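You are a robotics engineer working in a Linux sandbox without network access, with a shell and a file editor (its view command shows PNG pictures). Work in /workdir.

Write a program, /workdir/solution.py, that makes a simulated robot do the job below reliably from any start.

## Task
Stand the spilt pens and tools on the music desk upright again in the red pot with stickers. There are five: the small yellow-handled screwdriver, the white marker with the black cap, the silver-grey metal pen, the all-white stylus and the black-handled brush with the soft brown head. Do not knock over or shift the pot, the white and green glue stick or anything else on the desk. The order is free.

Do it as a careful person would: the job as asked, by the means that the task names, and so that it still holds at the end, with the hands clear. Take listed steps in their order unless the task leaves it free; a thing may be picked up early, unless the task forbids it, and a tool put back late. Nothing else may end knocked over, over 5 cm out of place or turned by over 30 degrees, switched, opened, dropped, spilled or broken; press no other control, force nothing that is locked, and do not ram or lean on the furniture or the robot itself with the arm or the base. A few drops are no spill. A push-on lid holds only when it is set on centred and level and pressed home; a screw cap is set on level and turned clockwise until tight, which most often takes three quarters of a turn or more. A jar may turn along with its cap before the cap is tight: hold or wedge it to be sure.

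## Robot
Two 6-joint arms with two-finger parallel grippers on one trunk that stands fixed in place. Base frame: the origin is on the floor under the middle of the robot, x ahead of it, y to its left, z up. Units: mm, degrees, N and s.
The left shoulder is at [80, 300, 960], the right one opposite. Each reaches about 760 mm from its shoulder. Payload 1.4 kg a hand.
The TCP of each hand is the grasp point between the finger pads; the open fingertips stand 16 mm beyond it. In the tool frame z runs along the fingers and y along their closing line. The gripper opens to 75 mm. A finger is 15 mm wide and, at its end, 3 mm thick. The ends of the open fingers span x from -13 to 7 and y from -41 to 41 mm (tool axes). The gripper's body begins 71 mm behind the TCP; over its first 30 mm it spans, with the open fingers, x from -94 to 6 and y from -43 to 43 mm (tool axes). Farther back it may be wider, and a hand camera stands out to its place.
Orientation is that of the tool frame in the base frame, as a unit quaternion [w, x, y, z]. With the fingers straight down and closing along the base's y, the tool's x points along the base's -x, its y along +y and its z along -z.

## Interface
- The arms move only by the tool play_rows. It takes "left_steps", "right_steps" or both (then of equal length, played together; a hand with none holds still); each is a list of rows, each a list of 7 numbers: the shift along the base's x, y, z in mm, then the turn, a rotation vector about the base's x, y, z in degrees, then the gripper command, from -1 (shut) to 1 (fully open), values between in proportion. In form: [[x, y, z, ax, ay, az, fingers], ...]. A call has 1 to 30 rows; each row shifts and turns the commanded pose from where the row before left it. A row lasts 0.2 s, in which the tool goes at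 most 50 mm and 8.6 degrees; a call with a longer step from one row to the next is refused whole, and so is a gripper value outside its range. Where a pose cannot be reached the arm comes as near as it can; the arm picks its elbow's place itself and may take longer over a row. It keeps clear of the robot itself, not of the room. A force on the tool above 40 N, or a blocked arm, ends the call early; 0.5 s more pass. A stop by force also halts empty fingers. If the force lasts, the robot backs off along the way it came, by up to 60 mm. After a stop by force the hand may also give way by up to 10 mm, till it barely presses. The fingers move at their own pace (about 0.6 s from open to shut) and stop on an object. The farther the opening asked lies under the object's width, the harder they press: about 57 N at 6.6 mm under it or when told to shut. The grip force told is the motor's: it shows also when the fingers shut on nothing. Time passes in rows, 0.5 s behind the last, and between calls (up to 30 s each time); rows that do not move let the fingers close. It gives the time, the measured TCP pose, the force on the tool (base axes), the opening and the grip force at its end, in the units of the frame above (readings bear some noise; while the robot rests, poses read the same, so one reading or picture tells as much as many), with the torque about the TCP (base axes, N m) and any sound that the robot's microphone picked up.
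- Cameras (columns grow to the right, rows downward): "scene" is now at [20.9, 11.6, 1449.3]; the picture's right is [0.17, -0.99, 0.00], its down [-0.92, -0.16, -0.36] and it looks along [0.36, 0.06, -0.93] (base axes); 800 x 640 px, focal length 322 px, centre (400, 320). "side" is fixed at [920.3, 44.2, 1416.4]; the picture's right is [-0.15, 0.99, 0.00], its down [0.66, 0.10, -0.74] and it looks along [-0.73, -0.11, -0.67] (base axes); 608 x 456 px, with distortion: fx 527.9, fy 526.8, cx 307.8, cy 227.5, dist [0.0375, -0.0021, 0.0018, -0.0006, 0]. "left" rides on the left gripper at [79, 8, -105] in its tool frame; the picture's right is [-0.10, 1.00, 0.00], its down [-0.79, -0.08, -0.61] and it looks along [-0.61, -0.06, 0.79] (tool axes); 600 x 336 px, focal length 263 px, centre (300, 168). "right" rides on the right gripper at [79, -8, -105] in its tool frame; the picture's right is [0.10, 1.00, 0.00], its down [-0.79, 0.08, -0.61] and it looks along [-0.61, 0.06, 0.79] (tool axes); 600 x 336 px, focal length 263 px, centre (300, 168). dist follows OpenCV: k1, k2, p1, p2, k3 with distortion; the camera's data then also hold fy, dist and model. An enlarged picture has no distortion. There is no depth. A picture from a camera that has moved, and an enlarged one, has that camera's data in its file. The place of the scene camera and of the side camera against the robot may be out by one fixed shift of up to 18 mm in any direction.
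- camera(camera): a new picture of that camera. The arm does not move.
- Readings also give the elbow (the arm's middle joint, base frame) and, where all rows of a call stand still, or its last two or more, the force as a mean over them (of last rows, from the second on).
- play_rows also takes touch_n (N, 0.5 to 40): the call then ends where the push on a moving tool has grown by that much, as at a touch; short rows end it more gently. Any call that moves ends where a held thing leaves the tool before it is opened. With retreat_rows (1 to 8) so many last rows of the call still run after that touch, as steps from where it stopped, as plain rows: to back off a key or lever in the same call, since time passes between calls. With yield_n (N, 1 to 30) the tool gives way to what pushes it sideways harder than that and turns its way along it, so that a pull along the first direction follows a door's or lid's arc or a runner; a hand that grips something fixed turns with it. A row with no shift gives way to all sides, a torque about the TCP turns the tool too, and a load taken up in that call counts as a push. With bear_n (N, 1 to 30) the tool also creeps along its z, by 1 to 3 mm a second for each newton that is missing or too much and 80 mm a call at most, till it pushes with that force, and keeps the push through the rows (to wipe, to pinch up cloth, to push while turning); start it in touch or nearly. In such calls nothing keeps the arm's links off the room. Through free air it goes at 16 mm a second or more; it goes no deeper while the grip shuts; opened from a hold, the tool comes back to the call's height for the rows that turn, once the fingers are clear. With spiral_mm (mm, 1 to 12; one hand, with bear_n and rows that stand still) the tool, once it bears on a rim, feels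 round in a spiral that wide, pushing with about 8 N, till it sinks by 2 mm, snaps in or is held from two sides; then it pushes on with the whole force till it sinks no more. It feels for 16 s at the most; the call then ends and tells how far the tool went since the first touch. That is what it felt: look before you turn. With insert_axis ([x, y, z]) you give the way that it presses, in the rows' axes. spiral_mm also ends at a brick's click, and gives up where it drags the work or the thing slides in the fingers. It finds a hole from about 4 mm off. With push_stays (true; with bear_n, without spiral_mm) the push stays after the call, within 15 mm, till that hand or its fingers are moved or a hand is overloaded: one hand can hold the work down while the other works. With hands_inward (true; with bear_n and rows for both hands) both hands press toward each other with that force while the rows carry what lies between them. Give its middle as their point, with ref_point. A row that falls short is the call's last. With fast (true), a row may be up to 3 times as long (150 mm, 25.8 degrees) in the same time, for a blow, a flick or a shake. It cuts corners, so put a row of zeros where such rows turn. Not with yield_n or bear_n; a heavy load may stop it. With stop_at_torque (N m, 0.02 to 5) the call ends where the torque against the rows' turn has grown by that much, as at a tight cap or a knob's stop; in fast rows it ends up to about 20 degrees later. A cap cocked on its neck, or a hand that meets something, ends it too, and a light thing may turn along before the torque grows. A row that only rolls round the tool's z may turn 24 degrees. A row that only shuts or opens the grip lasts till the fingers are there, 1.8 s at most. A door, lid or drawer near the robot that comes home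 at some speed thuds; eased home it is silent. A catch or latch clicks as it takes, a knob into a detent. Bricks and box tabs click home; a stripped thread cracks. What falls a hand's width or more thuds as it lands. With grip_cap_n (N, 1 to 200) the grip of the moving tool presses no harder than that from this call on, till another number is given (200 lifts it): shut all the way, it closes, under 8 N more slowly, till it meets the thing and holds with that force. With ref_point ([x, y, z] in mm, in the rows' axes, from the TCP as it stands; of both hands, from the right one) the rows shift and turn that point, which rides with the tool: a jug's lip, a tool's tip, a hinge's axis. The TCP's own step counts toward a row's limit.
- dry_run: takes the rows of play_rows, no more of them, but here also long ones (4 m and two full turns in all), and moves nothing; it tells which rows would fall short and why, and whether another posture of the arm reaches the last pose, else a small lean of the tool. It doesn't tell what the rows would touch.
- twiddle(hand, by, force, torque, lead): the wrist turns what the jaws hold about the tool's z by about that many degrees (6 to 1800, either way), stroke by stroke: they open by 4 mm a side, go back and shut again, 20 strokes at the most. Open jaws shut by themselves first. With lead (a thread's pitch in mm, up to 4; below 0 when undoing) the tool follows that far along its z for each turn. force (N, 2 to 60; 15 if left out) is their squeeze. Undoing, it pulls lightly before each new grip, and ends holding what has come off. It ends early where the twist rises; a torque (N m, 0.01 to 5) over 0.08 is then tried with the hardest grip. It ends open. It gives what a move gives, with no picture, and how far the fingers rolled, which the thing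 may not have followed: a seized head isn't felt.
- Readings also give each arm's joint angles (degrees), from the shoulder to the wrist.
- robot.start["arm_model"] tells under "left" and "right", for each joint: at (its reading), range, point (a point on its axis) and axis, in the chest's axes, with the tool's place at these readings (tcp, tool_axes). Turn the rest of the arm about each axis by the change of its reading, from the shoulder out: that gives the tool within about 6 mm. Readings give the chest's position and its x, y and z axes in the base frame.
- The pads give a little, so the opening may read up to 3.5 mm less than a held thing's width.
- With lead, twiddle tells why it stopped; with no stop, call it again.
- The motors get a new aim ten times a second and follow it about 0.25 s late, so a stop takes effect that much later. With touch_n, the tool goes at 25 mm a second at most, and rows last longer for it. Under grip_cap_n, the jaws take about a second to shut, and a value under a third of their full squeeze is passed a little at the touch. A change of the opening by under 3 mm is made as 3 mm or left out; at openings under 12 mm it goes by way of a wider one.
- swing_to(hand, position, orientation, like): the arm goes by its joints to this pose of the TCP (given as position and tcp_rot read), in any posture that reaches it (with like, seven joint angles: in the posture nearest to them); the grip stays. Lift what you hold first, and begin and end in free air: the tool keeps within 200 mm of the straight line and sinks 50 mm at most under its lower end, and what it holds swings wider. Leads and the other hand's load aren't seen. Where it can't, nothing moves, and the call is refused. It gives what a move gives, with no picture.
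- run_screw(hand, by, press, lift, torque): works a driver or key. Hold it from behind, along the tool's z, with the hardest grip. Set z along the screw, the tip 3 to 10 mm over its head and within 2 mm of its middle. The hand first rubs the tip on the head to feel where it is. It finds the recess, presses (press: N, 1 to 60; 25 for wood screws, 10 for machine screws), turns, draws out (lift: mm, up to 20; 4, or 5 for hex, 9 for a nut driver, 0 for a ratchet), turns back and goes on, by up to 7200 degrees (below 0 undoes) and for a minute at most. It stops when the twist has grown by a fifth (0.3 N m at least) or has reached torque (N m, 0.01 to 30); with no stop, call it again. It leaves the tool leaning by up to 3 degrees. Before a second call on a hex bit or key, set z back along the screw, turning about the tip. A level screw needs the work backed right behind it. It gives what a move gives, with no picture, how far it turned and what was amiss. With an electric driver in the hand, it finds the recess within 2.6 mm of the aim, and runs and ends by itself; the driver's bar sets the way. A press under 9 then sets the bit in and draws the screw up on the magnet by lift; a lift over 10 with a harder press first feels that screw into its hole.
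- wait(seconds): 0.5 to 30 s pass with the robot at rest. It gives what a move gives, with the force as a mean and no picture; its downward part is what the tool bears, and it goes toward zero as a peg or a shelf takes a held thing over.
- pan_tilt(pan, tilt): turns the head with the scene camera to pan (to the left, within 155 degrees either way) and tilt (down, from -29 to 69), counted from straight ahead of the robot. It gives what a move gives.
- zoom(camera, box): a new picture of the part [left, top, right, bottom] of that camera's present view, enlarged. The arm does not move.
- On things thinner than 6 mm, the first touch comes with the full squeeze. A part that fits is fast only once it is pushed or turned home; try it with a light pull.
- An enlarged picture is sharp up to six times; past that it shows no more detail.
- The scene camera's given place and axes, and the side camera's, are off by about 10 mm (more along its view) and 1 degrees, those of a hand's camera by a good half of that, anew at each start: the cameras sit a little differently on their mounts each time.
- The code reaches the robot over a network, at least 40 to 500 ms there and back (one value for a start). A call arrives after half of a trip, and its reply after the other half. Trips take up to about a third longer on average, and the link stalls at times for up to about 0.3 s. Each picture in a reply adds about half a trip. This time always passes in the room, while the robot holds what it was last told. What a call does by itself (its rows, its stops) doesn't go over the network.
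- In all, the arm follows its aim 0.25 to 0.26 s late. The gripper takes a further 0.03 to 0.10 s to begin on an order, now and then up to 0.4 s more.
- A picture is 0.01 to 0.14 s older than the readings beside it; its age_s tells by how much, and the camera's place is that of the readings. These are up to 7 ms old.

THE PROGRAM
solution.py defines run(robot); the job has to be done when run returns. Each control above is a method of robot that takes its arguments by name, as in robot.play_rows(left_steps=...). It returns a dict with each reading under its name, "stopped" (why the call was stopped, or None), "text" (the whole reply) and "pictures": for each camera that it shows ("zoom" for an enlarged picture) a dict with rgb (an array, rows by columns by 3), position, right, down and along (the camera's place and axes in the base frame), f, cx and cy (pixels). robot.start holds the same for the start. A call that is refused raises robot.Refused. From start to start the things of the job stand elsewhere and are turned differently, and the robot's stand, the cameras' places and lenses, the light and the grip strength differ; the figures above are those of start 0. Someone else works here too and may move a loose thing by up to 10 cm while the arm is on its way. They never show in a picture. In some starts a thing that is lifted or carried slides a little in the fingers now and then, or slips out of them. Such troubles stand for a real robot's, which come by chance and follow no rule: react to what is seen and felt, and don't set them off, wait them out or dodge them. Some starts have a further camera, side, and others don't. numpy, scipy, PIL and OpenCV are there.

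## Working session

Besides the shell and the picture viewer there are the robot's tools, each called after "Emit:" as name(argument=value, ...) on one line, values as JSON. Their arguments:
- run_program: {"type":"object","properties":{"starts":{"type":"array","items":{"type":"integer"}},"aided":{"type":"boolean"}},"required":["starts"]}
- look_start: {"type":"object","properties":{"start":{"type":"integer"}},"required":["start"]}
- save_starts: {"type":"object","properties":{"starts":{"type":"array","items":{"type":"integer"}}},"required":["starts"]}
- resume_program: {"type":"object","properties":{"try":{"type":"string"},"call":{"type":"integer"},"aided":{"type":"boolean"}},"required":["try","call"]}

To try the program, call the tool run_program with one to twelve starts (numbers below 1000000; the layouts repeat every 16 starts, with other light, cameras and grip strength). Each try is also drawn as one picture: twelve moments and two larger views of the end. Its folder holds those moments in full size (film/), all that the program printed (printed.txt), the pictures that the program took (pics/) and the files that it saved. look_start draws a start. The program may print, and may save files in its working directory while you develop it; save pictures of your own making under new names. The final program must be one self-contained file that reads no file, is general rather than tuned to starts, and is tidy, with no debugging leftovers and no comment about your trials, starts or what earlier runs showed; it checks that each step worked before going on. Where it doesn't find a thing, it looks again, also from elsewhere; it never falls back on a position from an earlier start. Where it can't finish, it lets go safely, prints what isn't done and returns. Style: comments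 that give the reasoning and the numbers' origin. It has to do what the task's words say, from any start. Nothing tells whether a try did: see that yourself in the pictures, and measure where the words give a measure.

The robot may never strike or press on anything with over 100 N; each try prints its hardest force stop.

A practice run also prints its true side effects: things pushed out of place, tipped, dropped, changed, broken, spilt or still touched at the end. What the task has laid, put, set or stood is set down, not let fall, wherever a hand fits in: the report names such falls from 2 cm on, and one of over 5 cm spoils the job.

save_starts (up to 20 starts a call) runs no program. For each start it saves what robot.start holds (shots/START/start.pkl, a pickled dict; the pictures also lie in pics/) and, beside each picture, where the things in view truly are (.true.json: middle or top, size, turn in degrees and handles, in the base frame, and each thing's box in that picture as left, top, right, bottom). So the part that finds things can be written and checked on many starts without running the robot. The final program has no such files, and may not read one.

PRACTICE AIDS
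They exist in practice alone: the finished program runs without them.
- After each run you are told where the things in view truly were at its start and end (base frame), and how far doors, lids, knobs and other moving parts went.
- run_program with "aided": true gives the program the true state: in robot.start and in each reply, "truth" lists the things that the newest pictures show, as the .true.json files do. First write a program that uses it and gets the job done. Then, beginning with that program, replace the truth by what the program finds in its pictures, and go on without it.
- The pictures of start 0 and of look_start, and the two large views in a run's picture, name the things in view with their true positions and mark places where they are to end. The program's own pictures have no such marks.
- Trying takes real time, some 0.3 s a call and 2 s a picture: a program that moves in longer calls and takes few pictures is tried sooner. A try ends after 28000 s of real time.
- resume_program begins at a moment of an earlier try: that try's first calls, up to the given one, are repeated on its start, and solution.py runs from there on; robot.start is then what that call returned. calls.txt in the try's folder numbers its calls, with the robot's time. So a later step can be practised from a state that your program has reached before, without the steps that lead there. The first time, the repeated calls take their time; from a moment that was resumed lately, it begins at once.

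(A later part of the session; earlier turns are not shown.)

Emit:
run_program(starts=[0,3,1], aided=true)

```text
start 0: the program ran to its end; ended at 387 s after 185 calls; force stops 0; side effects: none; picture: runs/010_start0/film.png
truly, at the start (base frame, mm): make-up brush middle [492.0, 58.0, 766.0], turned 150.0 degrees; pen pot middle [535.0, -97.0, 805.0], turned -162.0 degrees; small screwdriver middle [295.0, -90.0, 756.0], turned -90.0 degrees; fine marker middle [320.0, 110.0, 756.0], turned -90.0 degrees; steel pen middle [297.0, 85.0, 755.0], turned -90.0 degrees; stylus middle [293.0, 33.0, 754.0], turned -90.0 degrees; mouse main button middle [394.0, 285.0, 776.0], slid to -0.0 (shut 0.0, open 1.0); keypad minus key middle [402.0, 324.0, 777.0], slid to -0.0 (shut 0.0, open 4.0); keypad plus key middle [373.0, 324.0, 777.0], slid to -0.0 (shut 0.0, open 4.0); mouse wheel middle [398.0, 269.0, 776.0], turned to -0.0 degrees (shut 0.0, open 360.0); keypad star key middle [402.0, 343.0, 777.0], slid to -0.0 (shut 0.0, open 4.0); keypad nine key middle [383.0, 343.0, 777.0], slid to -0.0 (shut 0.0, open 4.0); mouse menu button middle [402.0, 253.0, 776.0], slid to -0.0 (shut 0.0, open 1.0); keypad six key middle [364.0, 343.0, 777.0], slid to -0.0 (shut 0.0, open 4.0); keypad slash key middle [402.0, 361.0, 777.0], slid to -0.0 (shut 0.0, open 4.0); keypad eight key middle [383.0, 362.0, 777.0], slid to -0.0 (shut 0.0, open 4.0)
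truly, at the end (base frame, mm): make-up brush middle [535.0, -115.0, 841.0], turned 69.0 degrees; pen pot middle [535.0, -97.0, 805.0], turned -162.0 degrees; small screwdriver middle [535.0, -90.0, 810.0], turned -54.0 degrees; fine marker middle [529.0, -96.0, 821.0], turned 132.0 degrees; steel pen middle [551.0, -96.0, 822.0], turned -158.0 degrees; stylus middle [544.0, -78.0, 817.0], turned -53.0 degrees; mouse main button middle [394.0, 285.0, 776.0], slid to -0.0 (shut 0.0, open 1.0); keypad minus key middle [402.0, 324.0, 777.0], slid to -0.0 (shut 0.0, open 4.0); keypad plus key middle [373.0, 324.0, 777.0], slid to -0.0 (shut 0.0, open 4.0); mouse wheel middle [398.0, 269.0, 776.0], turned to -0.0 degrees (shut 0.0, open 360.0); keypad star key middle [402.0, 343.0, 777.0], slid to -0.0 (shut 0.0, open 4.0); keypad nine key middle [383.0, 343.0, 777.0], slid to -0.0 (shut 0.0, open 4.0); keypad six key middle [364.0, 343.0, 777.0], slid to -0.0 (shut 0.0, open 4.0); mouse menu button middle [402.0, 253.0, 776.0], slid to -0.0 (shut 0.0, open 1.0); keypad slash key middle [402.0, 361.0, 777.0], slid to -0.0 (shut 0.0, open 4.0); keypad eight key middle [383.0, 362.0, 777.0], slid to -0.0 (shut 0.0, open 4.0)
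truly, parts that move: mouse main button slides from 0 (shut) to 1 (open) mm: -0 at the start, -0 to -0 on the way, -0 at the end; keypad minus key slides from 0 (shut) to 4 (open) mm: -0 at the start, -0 to -0 on the way, -0 at the end; keypad plus key slides from 0 (shut) to 4 (open) mm: -0 at the start, -0 to -0 on the way, -0 at the end; mouse wheel turns from 0 (shut) to 360 (open) degrees: -0 at the start, -0 to -0 on the way, -0 at the end; keypad star key slides from 0 (shut) to 4 (open) mm: -0 at the start, -0 to -0 on the way, -0 at the end; keypad nine key slides from 0 (shut) to 4 (open) mm: -0 at the start, -0 to -0 on the way, -0 at the end; mouse menu button slides from 0 (shut) to 1 (open) mm: -0 at the start, -0 to -0 on the way, -0 at the end; keypad six key slides from 0 (shut) to 4 (open) mm: -0 at the start, -0 to -0 on the way, -0 at the end
marker: the right arm cannot reach [265. 106. 782.]
~~~~^^^^^^^^^^^^^
  File "solution.py", line 1244, in run
    job.survey(job.step())
               ~~~~~~~~^^
  File "solution.py", line 1206, in step
    thing, grip, place = self.choose()
                         ~~~~~~~~~~~^^
  File "solution.py", line 1201, in choose
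    raise Setback("no hand has room to take any of the things")
<run_path>.Setback: no hand has room to take any of the things

start 3: the program ran to its end; ended at 653 s after 323 calls; force stops 0; side effects: pen pot was pushed out of place; picture: runs/010_start3/film.png
truly, at the start (base frame, mm): make-up brush middle [491.0, 29.0, 766.0], turned -169.0 degrees; pen pot middle [381.0, -112.0, 805.0], turned 158.0 degrees; small screwdriver middle [245.0, -140.0, 756.0], turned -90.0 degrees; fine marker middle [270.0, 60.0, 756.0], turned -90.0 degrees; steel pen middle [247.0, 35.0, 755.0], turned -90.0 degrees; stylus middle [243.0, -17.0, 754.0], turned -90.0 degrees; keypad slash key middle [352.0, 311.0, 777.0], slid to -0.0 (shut 0.0, open 4.0); keypad star key middle [352.0, 293.0, 777.0], slid to -0.0 (shut 0.0, open 4.0); keypad number-lock key middle [352.0, 330.0, 777.0], slid to -0.0 (shut 0.0, open 4.0); keypad minus key middle [352.0, 274.0, 777.0], slid to -0.0 (shut 0.0, open 4.0); pause key middle [379.0, 354.0, 777.0], slid to -0.0 (shut 0.0, open 4.0); keypad eight key middle [333.0, 312.0, 777.0], slid to -0.0 (shut 0.0, open 4.0); keypad nine key middle [333.0, 293.0, 777.0], slid to -0.0 (shut 0.0, open 4.0); page-up key middle [352.0, 354.0, 777.0], slid to -0.0 (shut 0.0, open 4.0); keypad seven key middle [333.0, 331.0, 777.0], slid to -0.0 (shut 0.0, open 4.0); scroll key middle [379.0, 373.0, 777.0], slid to -0.0 (shut 0.0, open 4.0)
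truly, at the end (base frame, mm): make-up brush middle [450.0, -108.0, 831.0], turned -84.0 degrees; pen pot middle [458.0, -98.0, 805.0], turned 171.0 degrees; small screwdriver middle [478.0, -101.0, 812.0], turned -41.0 degrees; fine marker middle [469.0, -70.0, 824.0], turned 36.0 degrees; steel pen middle [469.0, -93.0, 819.0], turned -46.0 degrees; stylus middle [445.0, -89.0, 813.0], turned -4.0 degrees; keypad slash key middle [352.0, 312.0, 777.0], slid to -0.0 (shut 0.0, open 4.0); keypad star key middle [352.0, 293.0, 777.0], slid to -0.0 (shut 0.0, open 4.0); keypad number-lock key middle [352.0, 331.0, 777.0], slid to -0.0 (shut 0.0, open 4.0); keypad minus key middle [352.0, 274.0, 777.0], slid to -0.0 (shut 0.0, open 4.0); pause key middle [379.0, 354.0, 777.0], slid to -0.0 (shut 0.0, open 4.0); keypad eight key middle [333.0, 312.0, 777.0], slid to -0.0 (shut 0.0, open 4.0); keypad nine key middle [333.0, 293.0, 777.0], slid to -0.0 (shut 0.0, open 4.0); page-up key middle [352.0, 354.0, 777.0], slid to -0.0 (shut 0.0, open 4.0); keypad seven key middle [333.0, 331.0, 777.0], slid to -0.0 (shut 0.0, open 4.0); scroll key middle [379.0, 373.0, 777.0], slid to -0.0 (shut 0.0, open 4.0)
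truly, parts that move: keypad slash key slides from 0 (shut) to 4 (open) mm: -0 at the start, -0 to -0 on the way, -0 at the end; keypad star key slides from 0 (shut) to 4 (open) mm: -0 at the start, -0 to -0 on the way, -0 at the end; keypad number-lock key slides from 0 (shut) to 4 (open) mm: -0 at the start, -0 to -0 on the way, -0 at the end; keypad minus key slides from 0 (shut) to 4 (open) mm: -0 at the start, -0 to -0 on the way, -0 at the end; pause key slides from 0 (shut) to 4 (open) mm: -0 at the start, -0 to -0 on the way, -0 at the end; keypad eight key slides from 0 (shut) to 4 (open) mm: -0 at the start, -0 to -0 on the way, -0 at the end; keypad nine key slides from 0 (shut) to 4 (open) mm: -0 at the start, -0 to -0 on the way, -0 at the end; page-up key slides from 0 (shut) to 4 (open) mm: -0 at the start, -0 to -0 on the way, -0 at the end
marker: it does not go down to the pot's floor
brush: it does not go down to the pot's floor
brush: the fingers missed it
brush: the fingers missed it
brush: the fingers missed it
brush: the fingers missed it
in the pot: 3

start 1: the program ran to its end; ended at 550 s after 209 calls; force stops 0; side effects: none; picture: runs/010_start1/film.png
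truly, at the start (base frame, mm): make-up brush middle [558.0, -35.0, 766.0], turned 132.0 degrees; pen pot middle [532.0, -144.0, 805.0], turned -148.0 degrees; small screwdriver middle [357.0, 11.0, 756.0], turned -135.0 degrees; fine marker middle [516.0, 134.0, 756.0], turned -135.0 degrees; steel pen middle [482.0, 133.0, 755.0], turned -135.0 degrees; stylus middle [442.0, 99.0, 754.0], turned -135.0 degrees; computer mouse middle [656.0, 208.0, 772.0], turned -121.0 degrees; keypad enter key middle [678.0, 275.0, 777.0], slid to -0.0 (shut 0.0, open 4.0); keypad dot key middle [685.0, 295.0, 777.0], slid to -0.0 (shut 0.0, open 4.0); glue stick cap middle [651.0, -127.0, 823.0], turned -135.0 degrees; keypad three key middle [699.0, 282.0, 777.0], slid to -0.0 (shut 0.0, open 4.0); mouse menu button middle [675.0, 177.0, 776.0], slid to -0.0 (shut 0.0, open 1.0); mouse wheel middle [684.0, 191.0, 776.0], turned to -0.0 degrees (shut 0.0, open 360.0); glue stick middle [651.0, -127.0, 780.0], turned -135.0 degrees; mouse main button middle [692.0, 206.0, 776.0], slid to -0.0 (shut 0.0, open 1.0); keypad zero key middle [706.0, 315.0, 777.0], slid to -0.0 (shut 0.0, open 4.0)
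truly, at the end (base frame, mm): make-up brush middle [558.0, -35.0, 766.0], turned 132.0 degrees; pen pot middle [532.0, -144.0, 805.0], turned -148.0 degrees; small screwdriver middle [548.0, -127.0, 818.0], turned -60.0 degrees; fine marker middle [516.0, 134.0, 756.0], turned -135.0 degrees; steel pen middle [482.0, 133.0, 755.0], turned -135.0 degrees; stylus middle [542.0, -166.0, 819.0], turned -148.0 degrees; computer mouse middle [656.0, 208.0, 772.0], turned -121.0 degrees; keypad enter key middle [678.0, 275.0, 777.0], slid to -0.0 (shut 0.0, open 4.0); keypad dot key middle [685.0, 295.0, 777.0], slid to -0.0 (shut 0.0, open 4.0); glue stick cap middle [651.0, -127.0, 823.0], turned -135.0 degrees; keypad three key middle [699.0, 282.0, 777.0], slid to -0.0 (shut 0.0, open 4.0); mouse menu button middle [675.0, 177.0, 776.0], slid to -0.0 (shut 0.0, open 1.0); mouse wheel middle [684.0, 191.0, 776.0], turned to -0.0 degrees (shut 0.0, open 360.0); glue stick middle [651.0, -127.0, 780.0], turned -135.0 degrees; keypad zero key middle [706.0, 315.0, 777.0], slid to -0.0 (shut 0.0, open 4.0); mouse main button middle [692.0, 206.0, 776.0], slid to -0.0 (shut 0.0, open 1.0)
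truly, parts that move: keypad enter key slides from 0 (shut) to 4 (open) mm: -0 at the start, -0 to -0 on the way, -0 at the end; keypad dot key slides from 0 (shut) to 4 (open) mm: -0 at the start, -0 to -0 on the way, -0 at the end; keypad three key slides from 0 (shut) to 4 (open) mm: -0 at the start, -0 to -0 on the way, -0 at the end; mouse menu button slides from 0 (shut) to 1 (open) mm: -0 at the start, -0 to -0 on the way, -0 at the end; mouse wheel turns from 0 (shut) to 360 (open) degrees: -0 at the start, -0 to -0 on the way, -0 at the end; mouse main button slides from 0 (shut) to 1 (open) mm: -0 at the start, -0 to -0 on the way, -0 at the end; keypad zero key slides from 0 (shut) to 4 (open) mm: -0 at the start, -0 to -0 on the way, -0 at the end; last c piano key turns from 0 (shut) to 3 (open) degrees: -0 at the start, -0 to -0 on the way, -0 at the end
screwdriver: it is not where it was
screwdriver: it is not where it was
screwdriver: it is not where it was
screwdriver: it is not where it was
screwdriver: it is not where it was
screwdriver: it is not where it was
screwdriver: it is not where it was
screwdriver: it is not where it was
screwdriver: it is not where it was
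screwdriver: it is not where it was
in the pot: 1
```

```bash
cd /workdir; cat > lg.sh <<'EOF'
#!/bin/bash
# lg.sh run pattern [width]
grep -E "$2" runs/$1/dev.txt | sed -E 's/standing=Standing//; s/ q\[[^]]*\]//; s/ ms\[[^]]*\]//; s/ +/ /g; s/\[ /[/g; s/ \]/]/g; s/azimuth=/az/; s/ read=<[a-z]+ / rd</; s/ guess=<[^>]*>//' | cut -c1-${3:-200}
EOF
chmod +x lg.sh; ./lg.sh 010_start3 "survey|choice|setback|added| in d|!!|TRUE" 190 | head -60
```

```text
#3 t2 survey d001 desk=pot[376.8 -118.2] glue[549.9 -35.3 0.] marke[264. 56.]b-1(0.98) stylu[239. -22.]b180(0.93) brush[488. 26.]b-170(0.92) screw[238. -147.]b-0(0.84) metal[241. 31.]b-0(0.7
#4 t2 choice thing=<marke foot[194.2 57.1 756.] b-0.6 z0.00> grip=<r f0 at123 a10 r0 p6> place=None merit=0.96
 TRUE ['fine mar c[383.0, -98.0, 938.0] tilt167 yaw-46.0 foot868.0']
 TRUE ['fine mar c[411.0, -106.0, 937.0] tilt167 yaw-46.0 foot867.0']
 TRUE ['fine mar c[422.0, -101.0, 825.0] tilt170 yaw-45.0 foot754.0']
#30 t63 in d010 arm=r p[415.6 -102. 899.9] gap9.4 goal=[412.3 -107.4 881.2] touched=True
#30 t63 setback trouble=it does not go down to the pot's floor arm=r p[415.6 -102. 899.9] gap9.4
#40 t86 survey d011 desk=pot[394.2 -112.] glue[549.7 -35.2 0.] marke[263. 60.]b-5(1.00) stylu[239. -22.]b180(0.93) brush[487. 25.]b-169(0.91) screw[238. -147.]b-0(0.86) metal[241. 31.]b180(0
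#41 t86 choice thing=<metal foot[314.6 31.3 755.] b179.9 z0.00> grip=<r f1 at126 a10 r0 p6> place=None merit=0.99
 TRUE ['steel pe c[396.0, -88.0, 948.0] tilt168 yaw-47.0 foot874.0']
 TRUE ['steel pe c[429.0, -99.0, 949.0] tilt168 yaw-47.0 foot875.0']
 TRUE ['steel pe c[437.0, -99.0, 827.0] tilt170 yaw-46.0 foot754.0']
#63 t134 in d018 arm=r p[430.6 -101.8 898.9] gap8.3 goal=[425.6 -104.4 883.5] touched=True
 TRUE ['steel pe c[440.0, -97.0, 827.0] tilt168 yaw-47.0 foot754.0']
#68 t144 survey d019 desk=pot[408.3 -106.8] glue[549.9 -35.3 0.] marke[263. 61.]b-5(0.99) stylu[239. -22.]b-0(0.93) brush[487. 25.]b-169(0.90) screw[238. -147.]b0(0.86)
#69 t144 added d020 added=1000.00
#69 t144 choice thing=<marke foot[193.3 66.2 756.] b-4.6 z0.00> grip=<r f0 at123 a0 r0 p10> place=None merit=1.08
 TRUE ['fine mar c[396.0, -78.0, 942.0] tilt166 yaw13.0 foot873.0']
 TRUE ['fine mar c[433.0, -86.0, 942.0] tilt166 yaw14.0 foot872.0']
 TRUE ['fine mar c[438.0, -86.0, 824.0] tilt169 yaw14.0 foot754.0', 'steel pe c[449.0, -93.0, 827.0] tilt168 yaw-46.0 foot754.0']
#92 t194 in d028 arm=r p[432.7 -87.9 899.6] gap9.4 goal=[430.5 -89. 883.1] touched=True
 TRUE ['fine mar c[444.0, -83.0, 823.0] tilt164 yaw10.0 foot754.0', 'steel pe c[452.0, -94.0, 827.0] tilt167 yaw-45.0 foot754.0']
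#97 t204 survey d029 desk=pot[419. -104.2] glue[549.8 -35.3 0.] stylu[239. -22.]b-0(0.93) brush[487. 25.]b-169(0.90) screw[238. -147.]b-0(0.85) metal[611. -61.]b-5(0.43)
#98 t204 added d030 added=1417.08
#98 t204 choice thing=<stylu foot[171.7 -21.9 754.5] b-0.3 z0.00> grip=<r f0 at119 a0 r8 p10> place=None merit=0.91
 TRUE ['stylus c[409.0, -71.0, 934.0] tilt167 yaw-41.0 foot867.0']
 TRUE ['stylus c[438.0, -81.0, 936.0] tilt168 yaw-40.0 foot868.0']
 TRUE ['fine mar c[458.0, -79.0, 824.0] tilt168 yaw4.0 foot754.0', 'steel pe c[461.0, -91.0, 827.0] tilt167 yaw-48.0 foot754.0', 'stylus c[445.0, -82.0, 821.0] tilt170 yaw-40.0 foot753.0']
#120 t249 in d037 arm=r p[435.1 -87.4 890.8] gap7.2 goal=[432.2 -89.6 875.6] touched=True
 TRUE ['stylus c[447.0, -81.0, 820.0] tilt168 yaw-40.0 foot753.0']
#125 t259 survey d038 desk=pot[430.1 -97.3] glue[548.6 -37. 0.] brush[487. 26.]b-170(0.92) screw[238. -147.]b-0(0.86) metal[611. -61.]b-5(0.43)
#126 t259 added d039 added=998.29
#126 t259 choice thing=<screw foot[172.7 -146.6 756.] b-0.1 z0.00> grip=<r f0 at116 a-10 r0 p10> place=None merit=0.66
 TRUE ['small sc c[449.0, -81.0, 933.0] tilt163 yaw-36.0 foot868.0']
 TRUE ['small sc c[468.0, -93.0, 933.0] tilt163 yaw-36.0 foot868.0']
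 TRUE ['small sc c[468.0, -92.0, 817.0] tilt165 yaw-35.0 foot752.0', 'fine mar c[462.0, -69.0, 824.0] tilt168 yaw8.0 foot753.0', 'steel pe c[459.0, -84.0, 821.0] tilt152 yaw-39.0 foot753.0',
#151 t305 in d047 arm=r p[465.9 -92.8 891.3] gap10.4 goal=[465.9 -96.5 883.5] touched=True
 TRUE ['small sc c[469.0, -92.0, 817.0] tilt164 yaw-35.0 foot752.0']
#156 t317 survey d048 desk=pot[441.1 -98.3] glue[548. -37.9 0.] brush[487. 26.]b-170(0.90) metal[617. -62.]b-5(0.42)
#157 t317 added d049 added=1000.00
#157 t317 choice thing=<brush foot[570. 40.9 762.] b-169.6 z0.00> grip=<l f1 at74 a-10 r0 p10> place=<brush foot[419.4 99.4 762.] b-135.0 z0.00> merit=0.74
#183 t368 survey d055 desk=pot[441.2 -98.3] glue[547.9 -38. 0.] brush[356. 38.]b-134(0.89) metal[611. -61.]b-5(0.43)
#184 t368 choice thing=<brush foot[414.2 97.8 762.] b-134.1 z0.00> grip=<l f0 at106 a20 r0 p10> place=None merit=0.97
 TRUE ['make-up c[447.0, -84.0, 971.0] tilt79 yaw-78.0 foot883.0', 'spectacl c[663.0, -4.0, 878.0] tilt0 yaw-91.0 foot869.0', 'toy robo c[743.0, -38.0, 931.0] tilt0 yaw-106.0 foot870.0', 'co
 TRUE ['make-up c[455.0, -88.0, 970.0] tilt79 yaw-79.0 foot881.0']
 TRUE ['make-up c[460.0, -97.0, 857.0] tilt82 yaw-88.0 foot768.0', 'small sc c[474.0, -117.0, 818.0] tilt167 yaw-39.0 foot753.0', 'fine mar c[466.0, -72.0, 824.0] tilt170 yaw16.0 foot754.0',
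#206 t412 in d063 arm=l p[461.9 -107.7 885.6] gap22.9 goal=[455.9 -101. 862.5] touched=True
#206 t412 setback trouble=it does not go down to the pot's floor arm=l p[461.9 -107.7 885.6] gap22.9
 TRUE ['small sc c[475.0, -109.0, 816.0] tilt161 yaw-39.0 foot752.0', 'steel pe c[470.0, -99.0, 822.0] tilt153 yaw-47.0 foot754.0']
#215 t435 survey d064 desk=pot[446.7 -104.] glue[548.3 -37.5 0.] brush[357. 37.]b-133(0.90) metal[620. -61.]b-6(0.42)
#216 t435 choice thing=<brush foot[414.6 98.8 762.] b-133.0 z0.00> grip=<l f0 at106 a20 r0 p10> place=None merit=0.97
 TRUE ['make-up c[452.0, -86.0, 969.0] tilt78 yaw-65.0 foot881.0']
 TRUE ['make-up c[465.0, -95.0, 969.0] tilt78 yaw-67.0 foot881.0']
 TRUE ['make-up c[462.0, -95.0, 841.0] tilt77 yaw-68.0 foot753.0', 'small sc c[478.0, -113.0, 817.0] tilt163 yaw-39.0 foot753.0', 'fine mar c[464.0, -70.0, 824.0] tilt170 yaw20.0 foot754.0',
#241 t481 in d073 arm=l p[466.6 -106. 870.2] gap21.4 goal=[466. -106.1 863.1] touched=True
 TRUE ['make-up c[450.0, -108.0, 831.0] tilt83 yaw-84.0 foot747.0', 'small sc c[478.0, -101.0, 812.0] tilt152 yaw-41.0 foot751.0', 'fine mar c[469.0, -70.0, 824.0] tilt170 yaw36.0 foot754.0'
#246 t492 survey d074 desk=pot[454.2 -105.1] glue[548. -38. 0.] metal[620. -62.]b-5(0.41) brush[194. 107.]b56(0.40)
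#247 t492 choice thing=<brush foot[146.9 37.1 762.] b55.8 z0.00> grip=<l f1 at50 a-10 r8 p10> place=<brush foot[240. -104. 762.] b90.0 z0.00> merit=0.45
#260 t520 setback trouble=the fingers missed it arm=l p[242.7 162.4 774.4] gap0.0
#265 t530 survey d079 desk=pot[454.2 -105.3] glue[547.9 -38.1 0.] brush[192. 108.]b55(0.43) metal[625. -62.]b-5(0.41)
```

View /workdir/runs/010_start3/film.png

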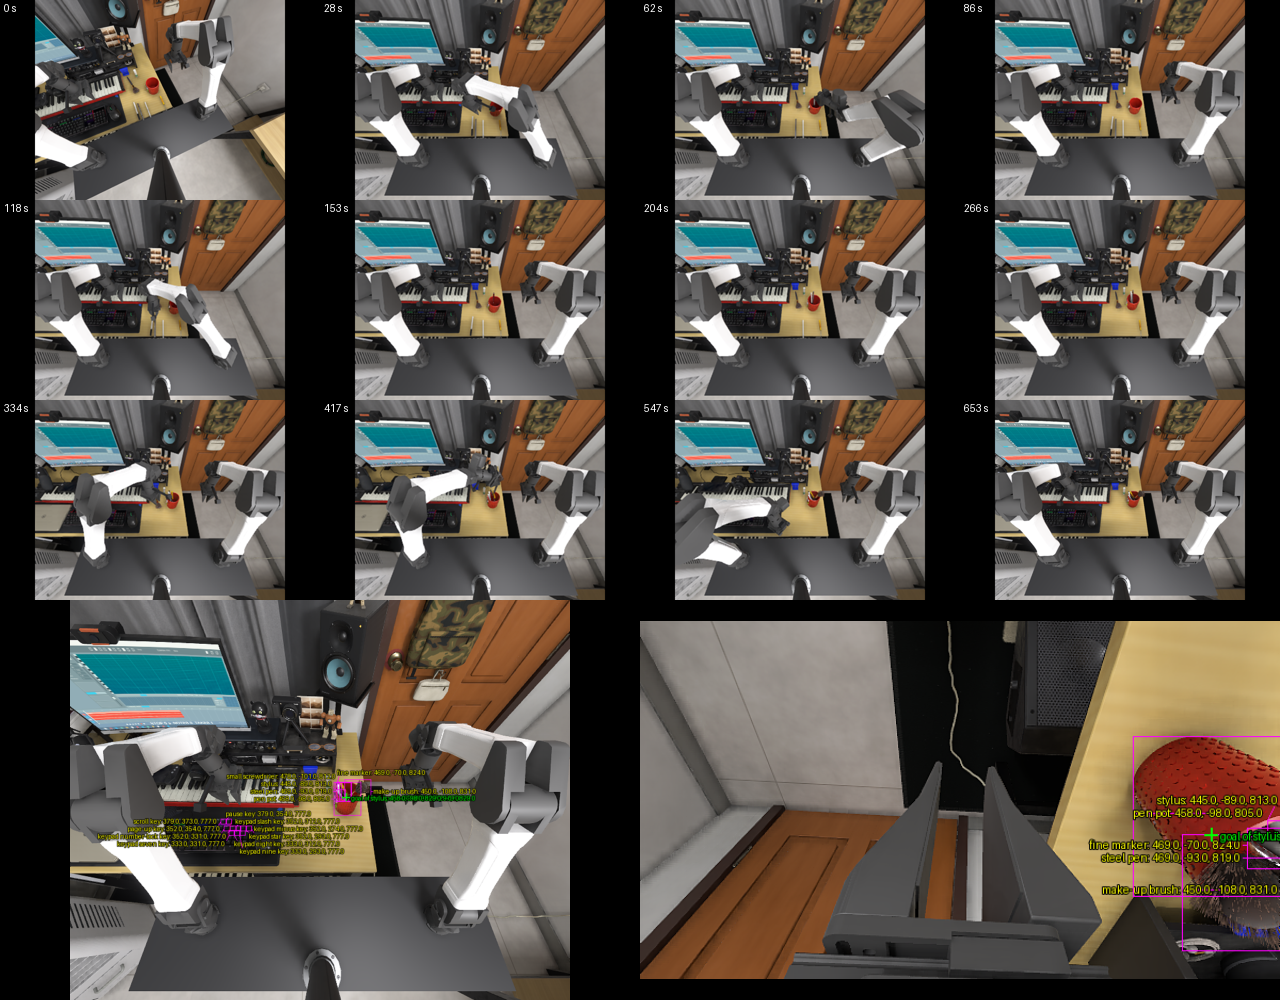

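```bash
cd /workdir; ./lg.sh 010_start1 "survey|plans" 330 | head -6; ./lg.sh 010_start0 "survey|choice" 130 | tail -14; python3 mont.py 010_start1 $(ls runs/010_start1/d*survey.jpg | sed -n 3p | sed 's/.*\/d0*//; s/_.*//') 010_start0 $(ls runs/010_start0/d*survey.jpg | tail -1 | sed 's/.*\/d0*//; s/_.*//') -w 600
```

```text
#3 t1 survey d001 desk=pot[553.8 -134.4] glue[676.5 -118.4 0.] marke[535. 148.]b-46(0.99) brush[577. -22.]b130(0.94) stylu[461. 112.]b135(0.92) screw[376. 20.]b-45(0.85) metal[503. 147.]b135(0.81)
#4 t1 plans plans=[[marker, <l f0 at123 a-10 r-8 p10>, -0.75], [brush, <r f0 at106 a10 r8 p10>, -0.96], [stylus, <l f1 at119 a-10 r0 p10>, 0.75], [screwdriver, <r f0 at116 a10 r0 p10>, 1.07], [metal pen, <l f1 at126 a-10 r-8 p6>, 0.52]]
#38 t74 survey d010 desk=pot[553.6 -134.3] glue[212. 27.5 0.] metal[626. -75.]b-51(1.00) marke[536. 149.]b-46(0.99) stylu[461. 112.]b135(0.93) screw[508. 140.]b136(0.41)
#39 t74 plans plans=[[metal pen, <r f1 at126 a0 r8 p10>, -0.48], [marker, <l f0 at123 a-10 r-8 p10>, -0.75], [stylus, <l f1 at119 a-10 r0 p10>, 0.32], [screwdriver, <r f0 at116 a-10 r8 p10>, -2.90]]
#52 t120 survey d014 desk=pot[553.6 -134.3] glue[212.1 27.9 0.] metal[626. -75.]b129(1.00) marke[535. 149.]b-46(0.99) stylu[462. 112.]b135(0.92) brush[563. 85.]b-117(0.44) screw[508. 140.]b136(0.40)
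#53 t120 plans plans=[[metal pen, <r f0 at126 a10 r8 p10>, -0.28], [marker, <l f0 at123 a-10 r8 p10>, -1.50], [stylus, <l f1 at119 a-10 r0 p10>, 0.77], [brush, <l f0 at106 a-10 r-8 p6>, 0.16], [screwdriver, <r f0 at116 a-10 r8 p10>, -2.89]]
#4 t1 choice thing=<screw foot[205.6 -85.1 756.] b-1.3 z0.00> grip=<r f0 at116 a10 r0 p10> place=None merit=1.05
#37 t78 survey d010 desk=pot[504.8 -100.6] glue[573.1 12.9 0.] marke[301. 110.]b-2(1.00) brush[465. 54.]b147(0.95) stylu[274. 35.]
#38 t78 choice thing=<stylu foot[341.1 32.2 754.5] b177.9 z0.00> grip=<r f1 at119 a10 r0 p10> place=None merit=1.03
#71 t148 survey d021 desk=pot[505.1 -100.5] glue[573.1 12.9 0.] marke[301. 110.]b-2(1.00) brush[465. 54.]b147(0.95) metal[277. 87.
#72 t148 choice thing=<metal foot[203.9 88.7 755.] b-1.6 z0.00> grip=<l f0 at126 a10 r0 p6> place=None merit=0.87
#106 t220 survey d031 desk=pot[505.3 -100.7] glue[573.1 12.9 0.] marke[301. 110.]b-2(1.00) brush[465. 54.]b147(0.95)
#107 t220 choice thing=<marke foot[231.3 112.2 756.] b-1.8 z0.00> grip=<r f1 at123 a-10 r-8 p10> place=None merit=0.81
#118 t250 survey d035 desk=pot[505.3 -100.6] glue[573.1 12.9 0.] marke[301. 110.]b-2(1.00) brush[465. 54.]b147(0.95)
#119 t250 choice thing=<marke foot[231.3 112.2 756.] b-1.8 z0.00> grip=<r f1 at123 a-10 r-8 p10> place=None merit=0.82
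#154 t322 survey d045 desk=pot[505.2 -100.5] glue[573.1 12.9 0.] brush[464. 53.]b147(0.95)
#155 t322 choice thing=<brush foot[534.9 7.9 762.] b147.2 z0.00> grip=<r f0 at106 a20 r8 p10> place=None merit=0.97
#184 t381 survey d054 desk=pot[505.6 -100.6] glue[573.1 12.9 0.] brush[652. -17.]b-179(0.45)
#185 t381 choice thing=<brush foot[735.9 -14.6 762.] b-178.5 z0.00> grip=<r f1 at50 a-25 r-8 p10> place=<brush foot[532.7 -22. 762
 job.survey(job.step())
```

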